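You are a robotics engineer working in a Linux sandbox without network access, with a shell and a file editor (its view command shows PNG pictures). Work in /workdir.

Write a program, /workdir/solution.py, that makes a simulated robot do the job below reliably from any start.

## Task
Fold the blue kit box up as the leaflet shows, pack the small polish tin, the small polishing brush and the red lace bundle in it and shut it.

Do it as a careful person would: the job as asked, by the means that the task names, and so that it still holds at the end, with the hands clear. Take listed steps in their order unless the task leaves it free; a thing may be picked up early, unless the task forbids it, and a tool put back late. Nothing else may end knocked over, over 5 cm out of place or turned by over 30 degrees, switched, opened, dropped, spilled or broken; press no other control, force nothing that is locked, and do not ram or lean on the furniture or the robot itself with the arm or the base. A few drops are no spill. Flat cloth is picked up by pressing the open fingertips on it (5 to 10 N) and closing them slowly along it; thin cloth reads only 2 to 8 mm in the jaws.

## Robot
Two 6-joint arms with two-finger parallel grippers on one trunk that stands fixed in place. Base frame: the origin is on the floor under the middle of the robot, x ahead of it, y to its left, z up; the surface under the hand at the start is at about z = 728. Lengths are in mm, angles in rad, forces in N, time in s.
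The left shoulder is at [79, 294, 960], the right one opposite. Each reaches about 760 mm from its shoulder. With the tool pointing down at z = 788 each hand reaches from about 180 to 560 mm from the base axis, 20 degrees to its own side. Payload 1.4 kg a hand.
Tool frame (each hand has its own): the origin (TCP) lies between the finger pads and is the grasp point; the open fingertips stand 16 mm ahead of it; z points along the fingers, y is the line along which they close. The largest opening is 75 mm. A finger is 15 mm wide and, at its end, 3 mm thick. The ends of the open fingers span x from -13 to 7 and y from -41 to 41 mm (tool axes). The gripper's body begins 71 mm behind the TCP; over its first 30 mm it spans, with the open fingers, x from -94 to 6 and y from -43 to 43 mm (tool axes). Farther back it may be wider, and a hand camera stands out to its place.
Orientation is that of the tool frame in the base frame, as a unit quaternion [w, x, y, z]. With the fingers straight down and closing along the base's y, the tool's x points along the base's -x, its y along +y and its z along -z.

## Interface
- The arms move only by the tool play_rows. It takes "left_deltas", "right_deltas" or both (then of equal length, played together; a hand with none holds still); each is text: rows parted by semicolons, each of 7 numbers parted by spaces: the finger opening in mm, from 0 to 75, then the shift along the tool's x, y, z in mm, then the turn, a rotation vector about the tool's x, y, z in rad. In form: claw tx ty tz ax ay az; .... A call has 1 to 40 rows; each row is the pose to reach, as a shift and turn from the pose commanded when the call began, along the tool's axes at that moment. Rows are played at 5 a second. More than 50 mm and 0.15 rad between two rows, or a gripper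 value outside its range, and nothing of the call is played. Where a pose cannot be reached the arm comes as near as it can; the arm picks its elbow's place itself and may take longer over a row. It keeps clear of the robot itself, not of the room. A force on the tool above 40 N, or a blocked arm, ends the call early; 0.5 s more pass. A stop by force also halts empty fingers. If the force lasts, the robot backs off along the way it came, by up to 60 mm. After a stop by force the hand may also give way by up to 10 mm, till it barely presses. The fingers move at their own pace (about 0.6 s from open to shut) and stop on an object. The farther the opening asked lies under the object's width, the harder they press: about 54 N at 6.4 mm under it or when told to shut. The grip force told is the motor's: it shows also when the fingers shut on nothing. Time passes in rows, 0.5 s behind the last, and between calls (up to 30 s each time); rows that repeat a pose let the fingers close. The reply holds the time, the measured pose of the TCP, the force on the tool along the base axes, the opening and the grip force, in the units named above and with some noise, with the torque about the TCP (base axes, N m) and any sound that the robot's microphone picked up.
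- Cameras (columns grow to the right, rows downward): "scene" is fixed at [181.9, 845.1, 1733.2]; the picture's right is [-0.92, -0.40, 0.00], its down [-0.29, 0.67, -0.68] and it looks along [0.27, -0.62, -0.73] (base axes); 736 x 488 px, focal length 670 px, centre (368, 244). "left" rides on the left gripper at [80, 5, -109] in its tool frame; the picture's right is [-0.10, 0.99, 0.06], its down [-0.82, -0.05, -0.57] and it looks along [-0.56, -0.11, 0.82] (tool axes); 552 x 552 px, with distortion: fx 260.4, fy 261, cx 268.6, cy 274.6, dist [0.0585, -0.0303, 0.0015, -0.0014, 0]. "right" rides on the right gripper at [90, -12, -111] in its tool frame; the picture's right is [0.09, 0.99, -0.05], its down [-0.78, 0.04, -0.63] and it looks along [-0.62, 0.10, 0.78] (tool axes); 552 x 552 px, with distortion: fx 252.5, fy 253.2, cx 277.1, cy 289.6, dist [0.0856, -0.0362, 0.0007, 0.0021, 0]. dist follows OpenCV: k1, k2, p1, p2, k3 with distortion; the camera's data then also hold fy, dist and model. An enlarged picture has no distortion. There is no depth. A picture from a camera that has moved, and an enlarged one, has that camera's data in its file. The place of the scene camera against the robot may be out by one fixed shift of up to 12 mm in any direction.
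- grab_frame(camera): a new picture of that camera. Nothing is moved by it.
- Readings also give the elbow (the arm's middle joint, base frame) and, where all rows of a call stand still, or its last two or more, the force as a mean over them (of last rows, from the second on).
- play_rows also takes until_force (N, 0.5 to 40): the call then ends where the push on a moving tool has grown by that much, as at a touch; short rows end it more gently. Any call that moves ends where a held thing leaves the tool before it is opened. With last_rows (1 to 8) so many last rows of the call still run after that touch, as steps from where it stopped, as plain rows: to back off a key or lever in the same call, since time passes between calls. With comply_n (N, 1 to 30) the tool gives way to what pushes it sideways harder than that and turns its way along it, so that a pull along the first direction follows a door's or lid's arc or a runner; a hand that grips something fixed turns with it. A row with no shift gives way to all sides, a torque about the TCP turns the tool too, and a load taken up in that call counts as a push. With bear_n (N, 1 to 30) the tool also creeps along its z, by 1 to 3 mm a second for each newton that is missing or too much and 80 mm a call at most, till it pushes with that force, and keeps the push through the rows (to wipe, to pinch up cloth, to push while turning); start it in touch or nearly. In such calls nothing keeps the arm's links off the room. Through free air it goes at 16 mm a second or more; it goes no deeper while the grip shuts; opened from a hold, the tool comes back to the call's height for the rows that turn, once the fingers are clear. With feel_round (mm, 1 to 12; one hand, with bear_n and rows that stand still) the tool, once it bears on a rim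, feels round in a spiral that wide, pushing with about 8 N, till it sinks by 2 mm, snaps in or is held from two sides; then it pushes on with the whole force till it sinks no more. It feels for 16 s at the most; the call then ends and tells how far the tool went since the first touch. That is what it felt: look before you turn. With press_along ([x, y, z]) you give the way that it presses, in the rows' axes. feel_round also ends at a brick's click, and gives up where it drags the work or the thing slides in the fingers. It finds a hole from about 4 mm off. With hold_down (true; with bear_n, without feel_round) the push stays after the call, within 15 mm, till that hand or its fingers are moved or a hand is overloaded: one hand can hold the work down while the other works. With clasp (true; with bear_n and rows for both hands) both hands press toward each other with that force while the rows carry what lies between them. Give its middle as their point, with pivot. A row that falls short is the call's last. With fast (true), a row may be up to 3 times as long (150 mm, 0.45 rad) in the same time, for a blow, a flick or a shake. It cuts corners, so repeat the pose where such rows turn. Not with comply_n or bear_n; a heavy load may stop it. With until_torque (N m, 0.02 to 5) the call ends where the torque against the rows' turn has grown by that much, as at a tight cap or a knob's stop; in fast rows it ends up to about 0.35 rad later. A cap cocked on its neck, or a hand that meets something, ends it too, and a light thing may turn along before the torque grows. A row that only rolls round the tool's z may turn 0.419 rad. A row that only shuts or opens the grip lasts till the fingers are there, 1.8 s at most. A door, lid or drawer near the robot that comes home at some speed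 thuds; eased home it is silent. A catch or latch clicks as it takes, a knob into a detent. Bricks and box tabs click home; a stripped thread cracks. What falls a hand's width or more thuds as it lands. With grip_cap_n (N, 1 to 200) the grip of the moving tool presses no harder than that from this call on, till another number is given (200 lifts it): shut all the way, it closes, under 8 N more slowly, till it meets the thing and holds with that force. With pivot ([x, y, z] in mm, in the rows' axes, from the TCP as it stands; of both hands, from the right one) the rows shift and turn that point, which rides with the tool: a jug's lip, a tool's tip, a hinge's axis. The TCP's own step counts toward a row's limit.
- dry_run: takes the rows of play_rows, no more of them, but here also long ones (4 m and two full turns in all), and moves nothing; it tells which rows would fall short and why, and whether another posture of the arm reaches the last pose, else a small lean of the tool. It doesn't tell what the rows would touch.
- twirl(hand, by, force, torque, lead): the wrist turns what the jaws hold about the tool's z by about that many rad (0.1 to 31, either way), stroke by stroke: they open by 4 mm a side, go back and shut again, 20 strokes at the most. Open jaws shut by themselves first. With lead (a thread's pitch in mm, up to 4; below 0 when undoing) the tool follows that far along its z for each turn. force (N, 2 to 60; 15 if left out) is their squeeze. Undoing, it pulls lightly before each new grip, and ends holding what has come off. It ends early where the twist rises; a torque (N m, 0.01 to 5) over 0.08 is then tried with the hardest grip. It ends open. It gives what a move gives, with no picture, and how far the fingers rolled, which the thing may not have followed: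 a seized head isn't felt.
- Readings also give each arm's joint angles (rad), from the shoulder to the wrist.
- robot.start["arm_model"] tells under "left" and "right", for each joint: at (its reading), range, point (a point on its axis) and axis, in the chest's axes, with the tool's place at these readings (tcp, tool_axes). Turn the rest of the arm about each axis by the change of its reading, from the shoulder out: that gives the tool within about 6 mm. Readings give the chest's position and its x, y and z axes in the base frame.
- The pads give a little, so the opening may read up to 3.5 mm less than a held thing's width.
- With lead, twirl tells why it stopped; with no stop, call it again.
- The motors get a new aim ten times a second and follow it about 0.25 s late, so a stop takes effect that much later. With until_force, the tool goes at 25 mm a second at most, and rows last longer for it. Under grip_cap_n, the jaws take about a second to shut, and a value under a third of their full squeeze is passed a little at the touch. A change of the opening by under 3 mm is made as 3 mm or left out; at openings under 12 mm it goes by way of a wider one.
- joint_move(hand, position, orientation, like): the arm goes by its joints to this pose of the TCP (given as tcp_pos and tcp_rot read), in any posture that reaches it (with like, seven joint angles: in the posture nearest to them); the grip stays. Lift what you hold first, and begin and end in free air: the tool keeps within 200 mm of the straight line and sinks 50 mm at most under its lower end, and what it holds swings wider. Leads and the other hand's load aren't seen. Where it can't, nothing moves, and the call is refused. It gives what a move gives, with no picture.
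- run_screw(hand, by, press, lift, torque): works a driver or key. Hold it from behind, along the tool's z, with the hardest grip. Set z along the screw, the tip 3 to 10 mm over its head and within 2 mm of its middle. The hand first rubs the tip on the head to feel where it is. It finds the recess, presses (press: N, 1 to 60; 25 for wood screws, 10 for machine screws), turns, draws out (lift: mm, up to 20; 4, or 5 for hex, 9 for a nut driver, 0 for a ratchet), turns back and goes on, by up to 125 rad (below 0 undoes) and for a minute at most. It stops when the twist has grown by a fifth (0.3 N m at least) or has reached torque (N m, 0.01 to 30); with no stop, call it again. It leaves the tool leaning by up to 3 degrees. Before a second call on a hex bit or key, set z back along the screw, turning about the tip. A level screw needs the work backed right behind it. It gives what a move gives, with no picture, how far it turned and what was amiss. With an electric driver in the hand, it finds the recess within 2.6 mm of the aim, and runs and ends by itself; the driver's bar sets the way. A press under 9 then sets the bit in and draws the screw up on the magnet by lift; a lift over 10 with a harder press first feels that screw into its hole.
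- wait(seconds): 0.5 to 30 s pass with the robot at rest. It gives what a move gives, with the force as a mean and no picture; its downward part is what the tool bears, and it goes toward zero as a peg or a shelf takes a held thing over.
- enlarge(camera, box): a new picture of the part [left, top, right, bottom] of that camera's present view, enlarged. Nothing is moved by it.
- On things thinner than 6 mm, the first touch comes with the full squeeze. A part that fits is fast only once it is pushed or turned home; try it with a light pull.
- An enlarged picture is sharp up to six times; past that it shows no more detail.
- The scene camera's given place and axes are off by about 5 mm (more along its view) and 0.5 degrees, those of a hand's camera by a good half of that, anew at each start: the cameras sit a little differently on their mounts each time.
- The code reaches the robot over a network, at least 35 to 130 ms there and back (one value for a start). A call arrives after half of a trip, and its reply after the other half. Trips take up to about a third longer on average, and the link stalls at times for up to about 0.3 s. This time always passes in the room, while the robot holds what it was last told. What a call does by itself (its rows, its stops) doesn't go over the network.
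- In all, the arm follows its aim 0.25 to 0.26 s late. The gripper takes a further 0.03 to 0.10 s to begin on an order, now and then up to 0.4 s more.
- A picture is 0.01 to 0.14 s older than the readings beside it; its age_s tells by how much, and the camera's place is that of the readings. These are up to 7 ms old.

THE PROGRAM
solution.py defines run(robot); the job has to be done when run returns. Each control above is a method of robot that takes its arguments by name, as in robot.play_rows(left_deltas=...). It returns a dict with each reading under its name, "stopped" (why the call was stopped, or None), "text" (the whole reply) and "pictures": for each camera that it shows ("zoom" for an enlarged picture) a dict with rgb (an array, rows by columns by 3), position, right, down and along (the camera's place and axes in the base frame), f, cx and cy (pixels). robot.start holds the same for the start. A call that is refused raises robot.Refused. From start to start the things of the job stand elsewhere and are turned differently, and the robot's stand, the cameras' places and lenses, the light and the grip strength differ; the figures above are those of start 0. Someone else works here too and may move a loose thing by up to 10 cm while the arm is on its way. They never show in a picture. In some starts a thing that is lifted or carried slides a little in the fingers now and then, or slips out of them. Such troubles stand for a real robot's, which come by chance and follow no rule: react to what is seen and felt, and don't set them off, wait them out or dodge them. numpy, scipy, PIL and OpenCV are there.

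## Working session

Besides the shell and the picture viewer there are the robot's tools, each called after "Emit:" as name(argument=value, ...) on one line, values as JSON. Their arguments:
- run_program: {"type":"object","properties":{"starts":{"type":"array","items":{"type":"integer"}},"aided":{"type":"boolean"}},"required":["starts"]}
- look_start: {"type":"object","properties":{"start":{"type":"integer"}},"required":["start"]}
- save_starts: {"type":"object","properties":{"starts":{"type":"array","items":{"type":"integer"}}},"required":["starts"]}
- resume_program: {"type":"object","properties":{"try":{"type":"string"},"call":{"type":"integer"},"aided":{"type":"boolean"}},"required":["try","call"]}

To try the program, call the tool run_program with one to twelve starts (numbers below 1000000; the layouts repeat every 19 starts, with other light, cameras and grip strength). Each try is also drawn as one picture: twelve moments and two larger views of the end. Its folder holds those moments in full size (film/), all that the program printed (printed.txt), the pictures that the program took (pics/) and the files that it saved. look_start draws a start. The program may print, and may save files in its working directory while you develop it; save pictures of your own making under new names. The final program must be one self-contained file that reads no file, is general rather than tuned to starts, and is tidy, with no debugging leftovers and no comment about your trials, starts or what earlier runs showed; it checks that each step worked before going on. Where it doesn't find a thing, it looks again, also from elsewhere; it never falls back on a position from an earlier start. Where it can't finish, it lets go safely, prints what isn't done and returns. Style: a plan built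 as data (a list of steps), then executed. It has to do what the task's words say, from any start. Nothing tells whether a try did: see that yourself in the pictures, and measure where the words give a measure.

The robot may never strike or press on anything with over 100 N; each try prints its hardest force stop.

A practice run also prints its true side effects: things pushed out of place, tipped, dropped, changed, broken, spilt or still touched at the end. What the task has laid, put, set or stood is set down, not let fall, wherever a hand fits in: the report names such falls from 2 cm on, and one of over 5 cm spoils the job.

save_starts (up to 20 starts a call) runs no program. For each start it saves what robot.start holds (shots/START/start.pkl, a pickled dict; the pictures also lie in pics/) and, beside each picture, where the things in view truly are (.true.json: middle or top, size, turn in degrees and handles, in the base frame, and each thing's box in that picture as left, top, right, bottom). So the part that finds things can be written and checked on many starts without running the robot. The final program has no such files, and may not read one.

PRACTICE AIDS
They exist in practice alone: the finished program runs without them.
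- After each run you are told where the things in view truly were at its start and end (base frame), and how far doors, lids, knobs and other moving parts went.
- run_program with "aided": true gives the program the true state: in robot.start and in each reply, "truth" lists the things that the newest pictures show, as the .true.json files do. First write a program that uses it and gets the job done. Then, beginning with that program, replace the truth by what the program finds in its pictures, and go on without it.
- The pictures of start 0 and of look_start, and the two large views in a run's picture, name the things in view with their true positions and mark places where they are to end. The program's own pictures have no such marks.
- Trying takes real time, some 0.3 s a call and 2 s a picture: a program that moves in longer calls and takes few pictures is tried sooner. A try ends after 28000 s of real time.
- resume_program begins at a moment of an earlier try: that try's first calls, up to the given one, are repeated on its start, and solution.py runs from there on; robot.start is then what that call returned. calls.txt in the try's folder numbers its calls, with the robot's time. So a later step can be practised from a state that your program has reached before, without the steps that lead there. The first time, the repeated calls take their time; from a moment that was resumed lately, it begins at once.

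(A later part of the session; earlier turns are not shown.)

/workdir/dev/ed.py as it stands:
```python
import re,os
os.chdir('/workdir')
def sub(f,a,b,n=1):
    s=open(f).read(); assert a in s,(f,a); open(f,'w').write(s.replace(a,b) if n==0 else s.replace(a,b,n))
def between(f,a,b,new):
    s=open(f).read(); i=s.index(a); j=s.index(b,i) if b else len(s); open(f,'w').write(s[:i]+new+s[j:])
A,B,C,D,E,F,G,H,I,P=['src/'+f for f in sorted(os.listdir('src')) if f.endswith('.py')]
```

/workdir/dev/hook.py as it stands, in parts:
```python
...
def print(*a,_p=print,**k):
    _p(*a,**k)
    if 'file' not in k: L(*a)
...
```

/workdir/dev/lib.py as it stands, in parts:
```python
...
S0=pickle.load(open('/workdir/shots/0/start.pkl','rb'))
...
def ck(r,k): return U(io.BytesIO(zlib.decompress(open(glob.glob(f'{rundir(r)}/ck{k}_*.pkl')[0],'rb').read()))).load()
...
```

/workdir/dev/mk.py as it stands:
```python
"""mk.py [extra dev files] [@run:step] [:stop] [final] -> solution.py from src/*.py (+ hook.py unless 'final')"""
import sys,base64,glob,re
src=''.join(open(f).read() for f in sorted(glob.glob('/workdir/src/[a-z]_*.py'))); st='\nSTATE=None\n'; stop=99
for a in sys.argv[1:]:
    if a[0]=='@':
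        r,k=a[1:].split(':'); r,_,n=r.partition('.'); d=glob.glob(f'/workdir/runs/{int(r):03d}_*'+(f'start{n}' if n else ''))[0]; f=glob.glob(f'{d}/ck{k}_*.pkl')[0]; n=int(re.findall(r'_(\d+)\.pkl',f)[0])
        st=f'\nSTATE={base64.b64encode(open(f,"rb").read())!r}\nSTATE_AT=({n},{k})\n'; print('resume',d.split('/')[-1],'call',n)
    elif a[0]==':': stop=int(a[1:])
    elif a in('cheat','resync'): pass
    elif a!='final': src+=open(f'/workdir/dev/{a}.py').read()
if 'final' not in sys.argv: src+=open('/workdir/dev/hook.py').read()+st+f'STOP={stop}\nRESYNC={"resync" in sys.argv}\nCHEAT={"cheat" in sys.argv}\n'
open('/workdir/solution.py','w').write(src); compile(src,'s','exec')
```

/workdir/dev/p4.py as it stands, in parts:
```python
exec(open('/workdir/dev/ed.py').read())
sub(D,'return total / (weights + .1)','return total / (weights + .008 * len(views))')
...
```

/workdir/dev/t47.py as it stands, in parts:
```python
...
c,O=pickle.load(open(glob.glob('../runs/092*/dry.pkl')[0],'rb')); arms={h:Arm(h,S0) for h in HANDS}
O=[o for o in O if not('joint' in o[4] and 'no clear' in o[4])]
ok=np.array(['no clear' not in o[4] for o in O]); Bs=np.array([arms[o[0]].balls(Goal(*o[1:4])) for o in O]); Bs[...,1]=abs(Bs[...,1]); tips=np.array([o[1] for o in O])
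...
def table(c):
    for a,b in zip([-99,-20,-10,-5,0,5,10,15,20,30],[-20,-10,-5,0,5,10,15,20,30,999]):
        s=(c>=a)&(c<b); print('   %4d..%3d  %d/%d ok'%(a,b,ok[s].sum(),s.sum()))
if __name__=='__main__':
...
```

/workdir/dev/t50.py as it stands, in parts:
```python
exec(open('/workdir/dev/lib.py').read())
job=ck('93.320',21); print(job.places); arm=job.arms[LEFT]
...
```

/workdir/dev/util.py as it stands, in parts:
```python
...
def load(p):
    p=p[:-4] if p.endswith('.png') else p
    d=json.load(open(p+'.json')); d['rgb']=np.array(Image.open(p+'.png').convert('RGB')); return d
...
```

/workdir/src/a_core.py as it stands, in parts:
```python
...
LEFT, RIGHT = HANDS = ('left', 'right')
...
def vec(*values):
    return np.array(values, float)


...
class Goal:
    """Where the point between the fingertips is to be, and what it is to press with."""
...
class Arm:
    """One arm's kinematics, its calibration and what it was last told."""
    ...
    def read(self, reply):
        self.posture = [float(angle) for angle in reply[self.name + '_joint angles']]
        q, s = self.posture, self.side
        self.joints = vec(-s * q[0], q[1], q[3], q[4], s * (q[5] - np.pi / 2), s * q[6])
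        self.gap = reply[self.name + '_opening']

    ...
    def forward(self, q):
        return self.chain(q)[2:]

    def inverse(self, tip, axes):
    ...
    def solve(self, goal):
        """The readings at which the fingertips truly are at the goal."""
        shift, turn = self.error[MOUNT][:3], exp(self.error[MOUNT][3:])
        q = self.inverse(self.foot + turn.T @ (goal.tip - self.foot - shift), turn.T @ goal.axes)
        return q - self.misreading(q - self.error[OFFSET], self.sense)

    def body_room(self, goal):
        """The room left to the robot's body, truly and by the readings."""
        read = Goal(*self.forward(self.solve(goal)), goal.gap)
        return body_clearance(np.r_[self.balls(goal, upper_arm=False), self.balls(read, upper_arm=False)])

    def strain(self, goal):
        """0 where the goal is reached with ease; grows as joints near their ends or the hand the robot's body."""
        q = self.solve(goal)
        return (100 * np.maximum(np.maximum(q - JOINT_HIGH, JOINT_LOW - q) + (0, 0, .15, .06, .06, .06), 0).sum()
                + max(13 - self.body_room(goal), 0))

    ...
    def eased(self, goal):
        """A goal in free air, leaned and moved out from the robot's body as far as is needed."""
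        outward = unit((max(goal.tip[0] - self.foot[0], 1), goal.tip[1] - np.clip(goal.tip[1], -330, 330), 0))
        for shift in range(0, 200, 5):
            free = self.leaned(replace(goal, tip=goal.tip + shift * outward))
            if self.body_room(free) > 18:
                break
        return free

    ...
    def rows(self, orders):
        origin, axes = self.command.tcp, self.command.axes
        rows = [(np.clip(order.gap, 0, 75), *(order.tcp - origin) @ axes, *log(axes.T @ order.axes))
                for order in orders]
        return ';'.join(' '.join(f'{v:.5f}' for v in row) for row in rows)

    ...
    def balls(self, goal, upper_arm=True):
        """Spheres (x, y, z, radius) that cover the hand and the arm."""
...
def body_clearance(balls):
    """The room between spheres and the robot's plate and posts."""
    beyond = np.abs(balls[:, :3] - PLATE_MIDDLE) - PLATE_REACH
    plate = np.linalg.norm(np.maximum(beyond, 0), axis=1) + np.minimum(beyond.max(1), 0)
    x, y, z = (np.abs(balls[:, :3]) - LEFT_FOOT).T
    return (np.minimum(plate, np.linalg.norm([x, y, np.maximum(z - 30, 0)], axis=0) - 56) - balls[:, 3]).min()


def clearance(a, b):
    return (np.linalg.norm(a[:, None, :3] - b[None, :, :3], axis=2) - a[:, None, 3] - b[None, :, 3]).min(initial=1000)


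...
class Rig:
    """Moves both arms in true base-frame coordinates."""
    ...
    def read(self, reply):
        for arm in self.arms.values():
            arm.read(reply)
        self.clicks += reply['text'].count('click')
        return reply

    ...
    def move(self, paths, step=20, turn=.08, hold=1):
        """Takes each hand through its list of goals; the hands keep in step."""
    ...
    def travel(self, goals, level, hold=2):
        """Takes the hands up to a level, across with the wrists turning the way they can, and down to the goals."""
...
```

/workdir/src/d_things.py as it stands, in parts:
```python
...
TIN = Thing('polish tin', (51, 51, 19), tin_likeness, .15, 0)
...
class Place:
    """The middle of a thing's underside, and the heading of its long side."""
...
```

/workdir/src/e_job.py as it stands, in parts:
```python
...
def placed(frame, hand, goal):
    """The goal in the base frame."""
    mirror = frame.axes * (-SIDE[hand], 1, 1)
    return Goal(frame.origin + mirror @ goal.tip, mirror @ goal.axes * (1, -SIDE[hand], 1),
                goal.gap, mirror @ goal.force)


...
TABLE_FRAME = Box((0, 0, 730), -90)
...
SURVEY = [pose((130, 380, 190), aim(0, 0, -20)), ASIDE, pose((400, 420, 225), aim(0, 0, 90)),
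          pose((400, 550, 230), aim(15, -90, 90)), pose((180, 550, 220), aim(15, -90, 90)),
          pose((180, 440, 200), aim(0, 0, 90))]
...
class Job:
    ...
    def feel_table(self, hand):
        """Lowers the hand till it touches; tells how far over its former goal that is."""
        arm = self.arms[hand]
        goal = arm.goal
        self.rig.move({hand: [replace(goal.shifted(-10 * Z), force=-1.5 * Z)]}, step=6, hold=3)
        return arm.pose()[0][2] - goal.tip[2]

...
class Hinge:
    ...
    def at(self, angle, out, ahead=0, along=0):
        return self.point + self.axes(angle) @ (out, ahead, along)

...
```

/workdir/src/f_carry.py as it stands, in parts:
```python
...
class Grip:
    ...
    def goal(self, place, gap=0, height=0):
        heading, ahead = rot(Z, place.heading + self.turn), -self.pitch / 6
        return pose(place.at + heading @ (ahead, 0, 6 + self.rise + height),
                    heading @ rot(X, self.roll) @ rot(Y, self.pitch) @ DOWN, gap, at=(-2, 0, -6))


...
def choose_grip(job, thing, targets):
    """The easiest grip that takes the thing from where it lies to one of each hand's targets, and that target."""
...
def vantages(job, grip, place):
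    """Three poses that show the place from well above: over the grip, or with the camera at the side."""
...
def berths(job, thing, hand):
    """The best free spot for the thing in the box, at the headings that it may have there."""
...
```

```bash
cd /workdir/dev && cat > t52.py <<'EOF'
exec(open('/workdir/dev/lib.py').read())
c,O=pickle.load(open(glob.glob('../runs/095*/dry.pkl')[0],'rb')); arms={h:Arm(h,S0) for h in HANDS}
from collections import Counter
import re
print(Counter(re.sub(r'[-\d.]+','#',o[4])[:230] for o in O).most_common(6))
ok=np.array(['no clear' not in o[4] for o in O]); Bs=np.array([arms[o[0]].balls(Goal(*o[1:4])) for o in O]); 
C=np.array([[body_clearance(x[None]) for x in b[:-4]] for b in Bs]); c=C.min(1)
for a,b in zip([5,10,15,20,25,30,40,50],[10,15,20,25,30,40,50,99]):
    s=(c>=a)&(c<b); print('   %4d..%3d  %d/%d ok'%(a,b,ok[s].sum(),s.sum()))
for i in np.flatnonzero((~ok)&(c>12))[:60]: print(O[i][0][0],O[i][1],O[i][3],'%.0f'%c[i],C[i].argmin(),'cam',Bs[i,4,:3],'%.0f'%C[i,4],'up %.0f'%clearance(Bs[i,:17],Bs[i,-4:]),arms[O[i][0]].inverse(*O[i][1:3]))
EOF
python3 t52.py | cut -c1-600
```

```text
[('every row is in reach', 1664), ("left hand would fall short: row # (row #: the arm would meet the robot's body; short by # mm and # rad; another posture of the arm reaches the last pose)", 33), ("left hand would fall short: row # (row #: the arm would meet the robot's body; short by # mm and # rad; no clear posture reaches the last pose from here; it does with the tool turned by [#, #, #] rad about the base axes)", 31), ("left hand would fall short: row # (row #: the arm would meet the robot's body; short by # mm and # rad; no clear posture reaches the last pose from here)", 21), ("right ha
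      5.. 10  118/164 ok
     10.. 15  144/168 ok
     15.. 20  152/156 ok
     20.. 25  187/187 ok
     25.. 30  146/146 ok
     30.. 40  339/339 ok
     40.. 50  335/335 ok
     50.. 99  305/305 ok
l [165.1 154.6 834.9] 0 13 11 cam [ 92.6 141.7 978.6] 82 up 92 [-0.8  0.1  2.3  0.9 -0.   0.7]
l [175.5 327.2 788.6] 75 13 4 cam [ 83.  390.2 904.9] 13 up 103 [ 0.5  0.   2.7  0.6 -0.3 -0.7]
l [140.  419.7 797.1] 75 14 5 cam [136.9 368.8 950.2] 23 up 54 [1.  0.3 2.4 0.8 0.  0.2]
l [155.2 441.8 823. ] 0 14 6 cam [219.4 386.9 960.5] 102 up 100 [ 1.3 -0.3  2.7  0.7 -0.1  1.3]
l [230.1 475.5 765.3] 75 13 7 cam [276.3 403.9 902.4] 115 up 118 [ 1.1  0.   2.9 -0.1 -0.1  1.7]
l [106.4 480.6 811.3] 0 15 16 cam [ 63.6 509.1 964.3] 124 up 110 [ 0.8 -0.   2.6  0.7  0.3 -1.3]
l [165.9 392.5 778.1] 0 13 4 cam [ 94.  386.6 922.5] 13 up 91 [ 0.4  0.1  2.7  0.5  0.2 -0.5]
l [200.1 394.9 753.2] 0 15 9 cam [180.9 352.  907.6] 43 up 97 [ 0.9  0.4  2.4  0.6 -0.2  0.4]
l [170.1 175.5 797.5] 0 13 4 cam [ 94.1 213.9 934.6] 13 up 76 [-0.8  0.1  2.5  0.6  0.   0.3]
l [157.2 407.5 851.4] 75 14 5 cam [262.9 398.7 973.1] 145 up 100 [ 1.1 -0.1  2.4  1.1  0.1  1.6]
l [194.2 232.1 828.5] 0 18 13 cam [254.  267.1 974.2] 117 up 83 [-1.  -0.4  2.7  0.8  0.1 -1.6]
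l [171.8 424.9 788.4] 50 13 15 cam [ 67.  433.8 910.8] 40 up 109 [ 0.7 -0.1  2.7  0.5 -0.1 -0.8]
l [202.8 430.2 791.5] 50 13 4 cam [144.7 339.4 911.7] 13 up 102 [ 1.  -0.   2.7  0.4 -0.2  0.3]
l [163.8 437.9 844.1] 75 17 11 cam [ 47.9 399.9 949.9] 21 up 87 [ 0.8 -0.5  2.7  0.7 -0.  -0.6]
l [156.6 446.2 746.5] 0 14 15 cam [115.2 498.8 893.4] 70 up 144 [ 0.7  0.5  2.4  0.6  0.1 -1.1]
r [ 167.7 -181.5  801.6] 75 14 5 cam [  76.9 -188.9  934.8] 32 up 96 [ 0.6 -0.1  2.6  0.6  0.  -0.6]
r [ 167.8 -162.1  797.9] 0 13 12 cam [101.8 -89.  925.8] 53 up 112 [ 0.7 -0.   2.6  0.7 -0.1 -1.4]
r [ 168.8 -406.6  799. ] 0 15 11 cam [ 126.4 -379.7  952.4] 24 up 50 [-0.8  0.3  2.3  0.8  0.1  0.1]
r [ 111.6 -503.8  784.5] 75 14 4 cam [  96.9 -386.9  894.8] 14 up 115 [-1.6  0.   2.7  0.3  0.3 -0.2]
r [ 175.1 -443.8  787.1] 50 18 4 cam [ 147.1 -344.5  911.3] 18 up 105 [-1.1 -0.1  2.7  0.4  0.2 -0.4]
```

```bash
cd /workdir/dev && cat > t53.py <<'EOF'
exec(open('/workdir/dev/lib.py').read())
def go(x,y,h=6,th=TIN,sb=0):
  job=ck('93.320',21); arm=job.arms[LEFT]
  def play(rig,rows):
    if LEFT in rows:
        C=np.array([[body_clearance(b[None]) for b in arm.balls(g,False)] for g in rows[LEFT]]); k=C.min(1).argmin()
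        print('   rows',len(C),'min %.0f'%C.min(),'row',k+1,'ball',C[k].argmin(),rows[LEFT][k].tip,' '.join('%.0f'%c for c in C.min(1)[-12:]))
    for h,p in rows.items(): rig.arms[h].command=p[-1]; rig.arms[h].joints=rig.arms[h].solve(rig.arms[h].goal)
  Rig.play=play
  job.places[th]=p=Place(vec(x,y,job.box.origin[2]),h); job.setbacks[th,LEFT]=sb
  grip,t=choose_grip(job,th,{h:berths(job,th,h) for h in HANDS}); print(grip,'room %.0f'%arm.body_room(grip.goal(p,75)),arm.solve(grip.goal(p,75)))
  job.rig.travel({h:placed(TABLE_FRAME,h,SURVEY[-1]) for h in HANDS},900)
  for g in vantages(job,grip,p)[:1]:
    print(' vantage',g.tip,'%.0f'%arm.body_room(g)); job.rig.travel({LEFT:g},p.at[2]+100)
  job.rig.travel({LEFT:arm.eased(grip.goal(p,75,50))},p.at[2],hold=0)
  job.rig.move({LEFT:[grip.goal(p,75)]},step=10); job.feel_table(LEFT)
go(158,465); go(164,472,8); go(240,429)
EOF
python3 t53.py
```

```text
Grip(hand='left', turn=90, pitch=10, roll=0, rise=2.0) room 13 [ 1.2  0.5  2.4  0.5 -0.1  0.4]
   rows 17 min 147 row 1 ball 4 [329.6 159.2 882.9] 157 158 158 159 160 160 160 161 161 161 161 161
 vantage [128.5 490.3 843.6] 50
   rows 34 min 15 row 25 ball 5 [181.6 410.2 859. ] 28 17 15 20 31 40 45 51 56 56 56 56
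   rows 5 min 14 row 4 ball 5 [156.9 435.6 784.2] 56 35 24 14 14
   rows 7 min 14 row 3 ball 5 [156.2 435.3 759.6] 14 14 14 16 20 16 16
   rows 5 min 4 row 2 ball 4 [155.  437.7 723. ] 10 4 4 4 4
Grip(hand='left', turn=90, pitch=10, roll=0, rise=2.0) room 17 [ 1.2  0.5  2.4  0.5 -0.1  0.4]
   rows 17 min 147 row 1 ball 4 [329.6 159.2 882.9] 157 158 158 159 160 160 160 161 161 161 161 161
 vantage [134.7 497.4 843.6] 56
   rows 34 min 20 row 25 ball 5 [186.6 415.9 859. ] 33 22 20 24 37 44 50 56 62 62 62 62
   rows 5 min 20 row 4 ball 5 [162.8 442.8 784.1] 62 40 30 20 20
   rows 7 min 18 row 6 ball 4 [161.3 442.2 734.8] 19 19 19 21 25 18 18
   rows 5 min 6 row 2 ball 4 [160.8 444.8 722.8] 12 6 6 6 6
Grip(hand='left', turn=300, pitch=0, roll=0, rise=2.0) room 39 [ 0.5  0.4  2.5  0.3 -0.1 -1.5]
   rows 17 min 147 row 1 ball 4 [329.6 159.2 882.9] 157 158 158 159 160 160 160 161 161 161 161 161
 vantage [238.8 430.6 798.2] 38
   rows 20 min 33 row 18 ball 12 [221.5 421.3 786.8] 133 119 104 91 77 65 52 40 34 33 33 33
   rows 5 min 33 row 4 ball 12 [221.  421.1 772. ] 33 33 33 33 33
   rows 7 min 32 row 5 ball 12 [219.9 420.8 731.2] 33 32 32 32 32 32 32
   rows 5 min 32 row 2 ball 13 [219.4 419.5 712.3] 32 32 32 32 32
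```

```bash
cd /workdir && ls bak/g; grep -n -A7 "def strain\|def body_clearance\|def eased" bak/g/a_core.py 2>/dev/null || grep -n -A9 "    def strain(self\|def body_clearance\|def eased" bak/g/solution_final.py
```

```text
a_core.py
b_box.py
c_view.py
d_things.py
e_job.py
f_carry.py
g_prepare.py
h_fold.py
i_shut.py
solution_final.py
z_plan.py
191:    def strain(self, goal):
192-        """0 where the goal is reached with ease; grows as joints near their ends or the hand the robot's body."""
193-        q = self.solve(goal)
194-        return (100 * np.maximum(np.maximum(q - JOINT_HIGH, JOINT_LOW - q) + (0, 0, .15, .06, .06, .06), 0).sum()
195-                + max(12 - body_clearance(self.balls(goal)), 0))
196-
197:    def eased(self, goal):
198-        """The goal, with the hand leaning back as far as the wrist needs it to."""
199-        for _ in range(12):
200-            q = self.solve(goal)
201-            if q[3] < JOINT_HIGH[3] - .05 and q[2] > JOINT_LOW[2] + .1:
202-                break
203-            goal = replace(goal, axes=rot(exp(Z * q[0]) @ Y, -3) @ goal.axes)
204-        return goal
--
253:def body_clearance(balls):
254-    """The room between spheres and the plate that the arms stand on."""
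255-    ahead, off = balls[:, 0] - 170, np.maximum(792 - balls[:, 2], balls[:, 2] - 864)
256-    return (np.hypot(np.maximum(ahead, 0), np.maximum(off, 0)) - balls[:, 3]).min()
257-
258-
259-def clearance(a, b):
260-    return (np.linalg.norm(a[:, None, :3] - b[None, :, :3], axis=2) - a[:, None, 3] - b[None, :, 3]).min(initial=1000)
```

```bash
cd /workdir/dev && cat > /tmp/e1.py <<'EOF'
exec(open('/workdir/dev/ed.py').read())
sub(A,"if self.body_room(free) > 18:","if self.body_room(free) > 32:")
sub(A,"max(13 - self.body_room(goal), 0))","max(24 - self.body_room(goal), 0))")
EOF
python3 /tmp/e1.py; python3 t53.py; cd ..; python3 dev/mk.py @93.320:21 resync
```

```text
Grip(hand='left', turn=90, pitch=10, roll=10, rise=4.5) room 24 [ 1.1  0.5  2.3  0.6 -0.   0.5]
   rows 17 min 147 row 1 ball 4 [329.6 159.2 882.9] 157 158 158 159 160 160 160 161 161 161 161 161
 vantage [166.5 472.3 801.2] 34
   rows 35 min 30 row 33 ball 5 [156.4 451.2 801.9] 36 38 37 40 37 37 34 35 30 30 30 30
   rows 5 min 30 row 4 ball 5 [156.1 450.9 787.1] 30 30 30 30 30
   rows 7 min 20 row 5 ball 5 [147.8 439.5 746.3] 28 26 23 21 20 21 21
   rows 5 min 15 row 2 ball 4 [147.1 440.4 725.7] 20 15 15 15 15
Grip(hand='left', turn=90, pitch=0, roll=10, rise=4.5) room 25 [1.1 0.4 2.4 0.5 0.1 0.6]
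   rows 17 min 147 row 1 ball 4 [329.6 159.2 882.9] 157 158 158 159 160 160 160 161 161 161 161 161
 vantage [133.2 499.9 845.8] 58
   rows 34 min 30 row 25 ball 5 [180.  421.9 860.6] 33 32 30 32 35 46 54 59 64 64 64 64
   rows 5 min 25 row 4 ball 5 [159.4 448.3 783.2] 64 43 34 25 25
   rows 7 min 21 row 6 ball 4 [153.3 444.3 734.2] 25 24 23 23 24 21 21
   rows 5 min 15 row 2 ball 4 [153.8 446.1 722.7] 18 15 15 15 15
Grip(hand='left', turn=300, pitch=0, roll=0, rise=2.0) room 39 [ 0.5  0.4  2.5  0.3 -0.1 -1.5]
   rows 17 min 147 row 1 ball 4 [329.6 159.2 882.9] 157 158 158 159 160 160 160 161 161 161 161 161
 vantage [238.8 430.6 798.2] 38
   rows 20 min 33 row 18 ball 12 [221.5 421.3 786.8] 133 119 104 91 77 65 52 40 34 33 33 33
   rows 5 min 33 row 4 ball 12 [221.  421.1 772. ] 33 33 33 33 33
   rows 7 min 32 row 5 ball 12 [219.9 420.8 731.2] 33 32 32 32 32 32 32
   rows 5 min 32 row 2 ball 13 [219.4 419.5 712.3] 32 32 32 32 32
resume 093_start320 call 385
```

Emit:
resume_program(try="091_start320", call=413, aided=true)

```text
start 320: the program ran to its end; ended at 1386 s after 202 calls; force stops 0; side effects: none; picture: runs/096_start320/film.png
truly, at the start (base frame, mm): blue kit box middle [328.0, 116.0, 731.0], turned -73.0 degrees; small polish tin middle [220.0, 425.0, 739.0], turned -59.0 degrees; blue kit box inside top [330.0, 116.0, 733.0], turned -73.0 degrees; small polishing brush middle [389.0, 404.0, 741.0], turned 5.0 degrees; red lace bundle middle [436.0, -64.0, 739.0], turned -164.0 degrees; blue kit box front wall middle [243.0, 89.0, 731.0], turned to -0.0 degrees (shut 90.0, open 0.0); blue kit box right front ear middle [276.0, -25.0, 731.0], turned to -0.0 degrees (shut 90.0, open 0.0); blue kit box wall top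 middle [218.0, 82.0, 731.0], turned to -0.0 degrees (shut 90.0, open 0.0); blue kit box inner wall middle [194.0, 74.0, 731.0], turned to 0.0 degrees (shut 90.0, open 0.0); blue kit box right side middle [363.0, 2.0, 731.0], turned to 0.0 degrees (shut 90.0, open 0.0); blue kit box left front ear middle [205.0, 202.0, 731.0], turned to -0.0 degrees (shut 90.0, open 0.0); blue kit box back wall middle [414.0, 142.0, 731.0], turned to -0.0 degrees (shut 90.0, open 0.0); blue kit box right back ear middle [448.0, 28.0, 731.0], turned to 0.0 degrees (shut 90.0, open 0.0); blue kit box left side middle [293.0, 230.0, 731.0], turned to 0.0 degrees (shut 90.0, open 0.0); blue kit box left back ear middle [378.0, 256.0, 731.0], turned to 0.0 degrees (shut 90.0, open 0.0); blue kit box lid middle [494.0, 167.0, 731.0], turned to -0.0 degrees (shut 90.0, open 0.0)
truly, at the end (base frame, mm): blue kit box middle [348.0, 19.0, 731.0], turned -87.0 degrees; blue kit box inside top [350.0, 19.0, 733.0], turned -87.0 degrees; red lock pin middle [319.0, -390.0, 739.0], turned -60.0 degrees; small white sole middle [479.0, -324.0, 735.0], turned 18.0 degrees; shaped foam pad middle [442.0, -198.0, 735.0], turned -9.0 degrees; blue kit box left side middle [343.0, 115.0, 754.0], turned to 89.3 degrees (shut 90.0, open 0.0); blue kit box left lid wing middle [348.0, 109.0, 759.0], turned to 97.4 degrees (shut 90.0, open 0.0); blue kit box left front ear middle [281.0, 83.0, 754.0], turned to 89.6 degrees (shut 90.0, open 0.0); cross beam middle [375.0, -559.0, 745.0], turned -80.0 degrees; blue kit box right side middle [353.0, -78.0, 754.0], turned to 89.8 degrees (shut 90.0, open 0.0); blue kit box right lid wing middle [358.0, -72.0, 759.0], turned to 94.5 degrees (shut 90.0,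 open 0.0); blue kit box wall top middle [285.0, 15.0, 777.0], turned to 88.6 degrees (shut 90.0, open 0.0); blue kit box lid middle [355.0, 19.0, 775.0], turned to 93.7 degrees (shut 90.0, open 0.0); blue kit box lid flap middle [293.0, 16.0, 756.0], turned to 85.9 degrees (shut 90.0, open 0.0); blue kit box front wall middle [281.0, 15.0, 754.0], turned to 89.3 degrees (shut 90.0, open 0.0); blue kit box back wall middle [416.0, 22.0, 754.0], turned to 87.3 degrees (shut 90.0, open 0.0)
truly, parts that move: blue kit box front wall turns from 90 (shut) to 0 (open) degrees: -0 at the start, -0 to 89.9 on the way, 89.3 at the end; blue kit box right front ear turns from 90 (shut) to 0 (open) degrees: -0 at the start, -0 to 89.6 on the way, 89.6 at the end; blue kit box wall top turns from 90 (shut) to 0 (open) degrees: -0 at the start, -0 to 89.9 on the way, 88.6 at the end; blue kit box inner wall turns from 90 (shut) to 0 (open) degrees: 0 at the start, 0 to 90.5 on the way, 90.5 at the end; blue kit box right side turns from 90 (shut) to 0 (open) degrees: 0 at the start, 0 to 89.8 on the way, 89.8 at the end; blue kit box left front ear turns from 90 (shut) to 0 (open) degrees: -0 at the start, -0 to 89.6 on the way, 89.6 at the end; blue kit box back wall turns from 90 (shut) to 0 (open) degrees: -0 at the start, -0 to 90.6 on the way, 87.3 at the end; blue kit box right back ear turns from 90 (shut) to 0 (open) degrees: 0 at the start, 0 to 90.1 on the way, 89.4 at the end
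pack the polish tin: a move was cut short (left hand out of reach, approached as far as the arm can: row 1 (row 1: the arm would meet the robot's body; short by 18.0 mm and 0.017 rad))
The box is folded, packed and shut.
```

```bash
cd /workdir && cut -c1-210 runs/096_start320/log.txt | head -48
```

```text
## 21 pack the polish tin t=1012 cpu 0 rss 92
    389 travel  l(139,100,150 lag 1,0,0 g0.0) r(137,101,150 lag 3,-1,0 g0.0) fw=89 wt=90 bw=41 f=66 rs=90 rbe=90 rw=95 ls=89 lfe=90 lbe=90 lw=98 box346,24,-88.0
    392 travel  l(135,-15,115 lag 0,0,0 g0.0) r(134,-13,115 lag 1,-2,0 g0.0) iw=89
  fit 394 [346.  24. 730.] -87.7 err [ 6.9 -5.2  1.2] -1.7 fw=89 wt=90 iw=89 bw=41 f=66 rs=90 rfe=0(+90) rbe=90 rw=95(+3) ls=89 lfe=90 lbe=90 lw=98(-3)
    395 travel  l(407,-115,65 lag 0,3,3 g74.2) r(352,-55,203 lag -4,-2,-4 g0.0)
  find polish tin 1 (array([164., 466.]), -4) ([143.0, 465.0, 739.0], -59.0) [21.  1.]
    397 travel  l(441,-188,70 lag 1,2,1 g74.2) r(352,-55,203 lag -4,-2,-4 g0.0)
  find polish tin 1 (array([163., 470.]), -4) ([143.0, 465.0, 739.0], -59.0) [20.  5.]
    399 travel  l(443,-188,56 lag 3,1,0 g74.2)
    400 take_hold  l(443,-189,12 lag 3,2,-6 g74.2)
    401 feel_tabl  l(445,-188,10 lag 2,1,-15 F 0,0,-2 g74.0)
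    402 take_hold  l(441,-189,10 lag 6,2,-2 g51.0)
  >> left hand out of reach, approached as far as the arm can: row 4 (row 4: the arm would meet the robot's body; short by 3.0 mm and 0.017 rad)
    405 travel  l(424,-156,37 lag -1,0,0 g51.0)
  >> left hand out of reach, approached as far as the arm can: row 1 (row 1: the arm would meet the robot's body; short by 18.0 mm and 0.017 rad)
    409 travel  l(423,-156,36 lag -1,1,0 g51.0)
pack the polish tin: a move was cut short (left hand out of reach, approached as far as the arm can: row 1 (row 1: the arm would meet the robot's body; short by 18.0 mm and 0.017 rad))
  >> left hand out of reach, approached as far as the arm can: row 1 (row 1: the arm would meet the robot's body; short by 4.0 mm and 0.017 rad)
    412 let_go  l(423,-156,36 lag 0,0,0 g51.0) r(352,-55,206 lag 0,0,0 g0.0)
  >> left hand out of reach, approached as far as the arm can: row 1 (row 1: the arm would meet the robot's body; short by 3.0 mm and 0.017 rad)
    415 let_go  l(423,-156,36 lag 0,0,0 g65.0) r(352,-55,201 lag 0,0,0 g0.0)
    416 let_go  l(434,-146,91 lag -2,-1,-1 g65.0) r(351,-54,241 lag 0,-1,-3 g0.0)
    417 let_go  l(434,-146,91 lag -2,-1,-1 g65.0) r(351,-54,241 lag 0,-1,-3 g0.0)
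    420 travel  l(139,100,151 lag 1,0,-1 g0.0) r(139,102,150 lag 1,-2,0 g0.0)
    423 travel  l(133,-15,116 lag 2,0,-1 g0.0) r(135,-13,115 lag 0,-2,0 g0.0)
  fit 425 [346.  24. 730.] -87.7 err [ 6.7 -4.8  1.2] -1.6 fw=89 wt=90 iw=89 bw=41 f=66 rs=90 rfe=90 rbe=90 rw=95 ls=89 lfe=90 lbe=90 lw=98
    426 travel  l(139,100,152 lag 1,0,-2 g0.0) r(139,102,152 lag 1,-2,-2 g0.0) rfe=90
    429 travel  l(133,-15,115 lag 2,0,0 g0.0) r(135,-15,116 lag 0,0,-1 g0.0)
  fit 431 [346.  24. 730.] -87.7 err [ 7.  -5.1  1.2] -1.6 fw=89 wt=90 iw=89 bw=41 l=1 f=66 rs=90 rfe=90 rbe=90 rw=95 ls=89 lfe=90 lbe=90 lw=98
  find polish tin 4 None ([178.0, 448.0, 739.0], -69.0) None
    432 travel  l(112,28,190 lag -1,0,-2 g0.0) r(149,27,189 lag 0,-1,-1 g0.0)
    435 travel  l(313,-47,200 lag -1,-2,-1 g0.0) r(350,-58,203 lag -2,1,-4 g0.0)
    438 travel  l(380,70,224 lag 1,1,0 g0.0) r(420,62,222 lag 0,0,2 g0.0)
    441 travel  l(379,199,230 lag -1,3,-1 g0.0) r(421,192,231 lag 0,0,-2 g0.0)
    444 travel  l(154,197,221 lag 4,1,-2 g0.0) r(198,196,219 lag 4,-1,0 g0.0)
    447 travel  l(160,87,198 lag 0,2,1 g0.0) r(200,85,197 lag 0,0,2 g0.0)
  find polish tin 12 (array([196., 447.]), -4) ([178.0, 448.0, 739.0], -69.0) [18. -1.]
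    450 travel  l(438,-148,65 lag 2,2,2 g75.0) r(348,-55,199 lag 0,-2,0 g0.0)
  find polish tin 1 (array([197., 448.]), 8) ([178.0, 448.0, 739.0], -69.0) [19.  0.]
    452 travel  l(441,-144,52 lag 0,0,0 g75.0)
    453 take_hold  l(431,-157,3 lag 0,1,0 g75.0)
    454 feel_tabl  l(432,-156,2 lag 0,0,-10 F 0,0,-1 g75.0)
    455 take_hold  l(434,-152,7 lag -3,-4,-3 g49.5)
    456 travel  l(174,-12,34 lag 3,-2,1 g49.5)
    457 travel  l(0,-1,74 lag 2,1,-2 g49.5)
    458 set_down  l(-1,-1,56 lag 3,0,-1 g49.5)
    459 set_down  l(-1,-1,41 lag 3,0,-2 g49.5)
    460 set_down  l(-1,0,24 lag 3,-1,-2 g49.5)
```

```bash
cd /workdir/dev && cat > /tmp/e1.py <<'EOF'
exec(open('/workdir/dev/ed.py').read())
sub(A,"""        read = Goal(*self.forward(self.solve(goal)), goal.gap)
""","""        goal = replace(goal, gap=max(goal.gap, self.gap))
        read = Goal(*self.forward(self.solve(goal)), goal.gap)
""")
EOF
python3 /tmp/e1.py; cd ..; python3 dev/mk.py @93.320:21 resync
```

```text
resume 093_start320 call 385
```

Emit:
resume_program(try="091_start320", call=413, aided=true)

```text
start 320: the program ran to its end; ended at 1295 s after 141 calls; force stops 0; side effects: none; picture: runs/097_start320/film.png
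truly, at the start (base frame, mm): blue kit box middle [328.0, 116.0, 731.0], turned -73.0 degrees; small polish tin middle [220.0, 425.0, 739.0], turned -59.0 degrees; blue kit box inside top [330.0, 116.0, 733.0], turned -73.0 degrees; small polishing brush middle [389.0, 404.0, 741.0], turned 5.0 degrees; red lace bundle middle [436.0, -64.0, 739.0], turned -164.0 degrees; blue kit box front wall middle [243.0, 89.0, 731.0], turned to -0.0 degrees (shut 90.0, open 0.0); blue kit box right front ear middle [276.0, -25.0, 731.0], turned to -0.0 degrees (shut 90.0, open 0.0); blue kit box wall top middle [218.0, 82.0, 731.0], turned to -0.0 degrees (shut 90.0, open 0.0); blue kit box inner wall middle [194.0, 74.0, 731.0], turned to 0.0 degrees (shut 90.0, open 0.0); blue kit box right side middle [363.0, 2.0, 731.0], turned to 0.0 degrees (shut 90.0, open 0.0); blue kit box left front ear middle [205.0, 202.0, 731.0], turned to -0.0 degrees (shut 90.0, open 0.0); blue kit box back wall middle [414.0, 142.0, 731.0], turned to -0.0 degrees (shut 90.0, open 0.0); blue kit box right back ear middle [448.0, 28.0, 731.0], turned to 0.0 degrees (shut 90.0, open 0.0); blue kit box left side middle [293.0, 230.0, 731.0], turned to 0.0 degrees (shut 90.0, open 0.0); blue kit box left back ear middle [378.0, 256.0, 731.0], turned to 0.0 degrees (shut 90.0, open 0.0); blue kit box lid middle [494.0, 167.0, 731.0], turned to -0.0 degrees (shut 90.0, open 0.0)
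truly, at the end (base frame, mm): blue kit box middle [349.0, 16.0, 731.0], turned -87.0 degrees; blue kit box inside top [350.0, 16.0, 733.0], turned -87.0 degrees; red lock pin middle [319.0, -390.0, 739.0], turned -60.0 degrees; small white sole middle [479.0, -324.0, 735.0], turned 18.0 degrees; shaped foam pad middle [442.0, -198.0, 735.0], turned -9.0 degrees; blue kit box left side middle [344.0, 113.0, 754.0], turned to 89.4 degrees (shut 90.0, open 0.0); blue kit box left lid wing middle [349.0, 106.0, 758.0], turned to 97.7 degrees (shut 90.0, open 0.0); blue kit box left front ear middle [282.0, 81.0, 754.0], turned to 89.6 degrees (shut 90.0, open 0.0); cross beam middle [375.0, -559.0, 745.0], turned -80.0 degrees; blue kit box right side middle [353.0, -80.0, 754.0], turned to 89.8 degrees (shut 90.0, open 0.0); blue kit box right lid wing middle [358.0, -74.0, 758.0], turned to 94.7 degrees (shut 90.0, open 0.0); blue kit box wall top middle [285.0, 13.0, 777.0], turned to 88.5 degrees (shut 90.0, open 0.0); blue kit box lid middle [356.0, 16.0, 775.0], turned to 94.0 degrees (shut 90.0, open 0.0); blue kit box lid flap middle [293.0, 13.0, 755.0], turned to 85.6 degrees (shut 90.0, open 0.0); blue kit box front wall middle [282.0, 13.0, 754.0], turned to 89.3 degrees (shut 90.0, open 0.0); blue kit box back wall middle [416.0, 19.0, 754.0], turned to 87.3 degrees (shut 90.0, open 0.0)
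truly, parts that move: blue kit box front wall turns from 90 (shut) to 0 (open) degrees: -0 at the start, -0 to 90.5 on the way, 89.3 at the end; blue kit box right front ear turns from 90 (shut) to 0 (open) degrees: -0 at the start, -0 to 90 on the way, 89.6 at the end; blue kit box wall top turns from 90 (shut) to 0 (open) degrees: -0 at the start, -0 to 89.9 on the way, 88.5 at the end; blue kit box inner wall turns from 90 (shut) to 0 (open) degrees: 0 at the start, 0 to 90.6 on the way, 90.6 at the end; blue kit box right side turns from 90 (shut) to 0 (open) degrees: 0 at the start, 0 to 89.8 on the way, 89.8 at the end; blue kit box left front ear turns from 90 (shut) to 0 (open) degrees: -0 at the start, -0 to 90 on the way, 89.6 at the end; blue kit box back wall turns from 90 (shut) to 0 (open) degrees: -0 at the start, -0 to 90.6 on the way, 87.3 at the end; blue kit box right back ear turns from 90 (shut) to 0 (open) degrees: 0 at the start, 0 to 90.1 on the way, 89.4 at the end
The box is folded, packed and shut.
```

```bash
cd /workdir && python3 dev/mk.py final; awk 'length>120' solution.py | wc -l; python3 -m pyflakes solution.py 2>&1 | head; python3 -c "import ast;ast.parse(open('solution.py').read())"; grep -n "pickle\|open(\|truth" solution.py; mkdir -p bak/h && cp src/*.py bak/h/ && cp solution.py bak/h/solution_final.py
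```

```text
0
python3.13: No module named pyflakes
```

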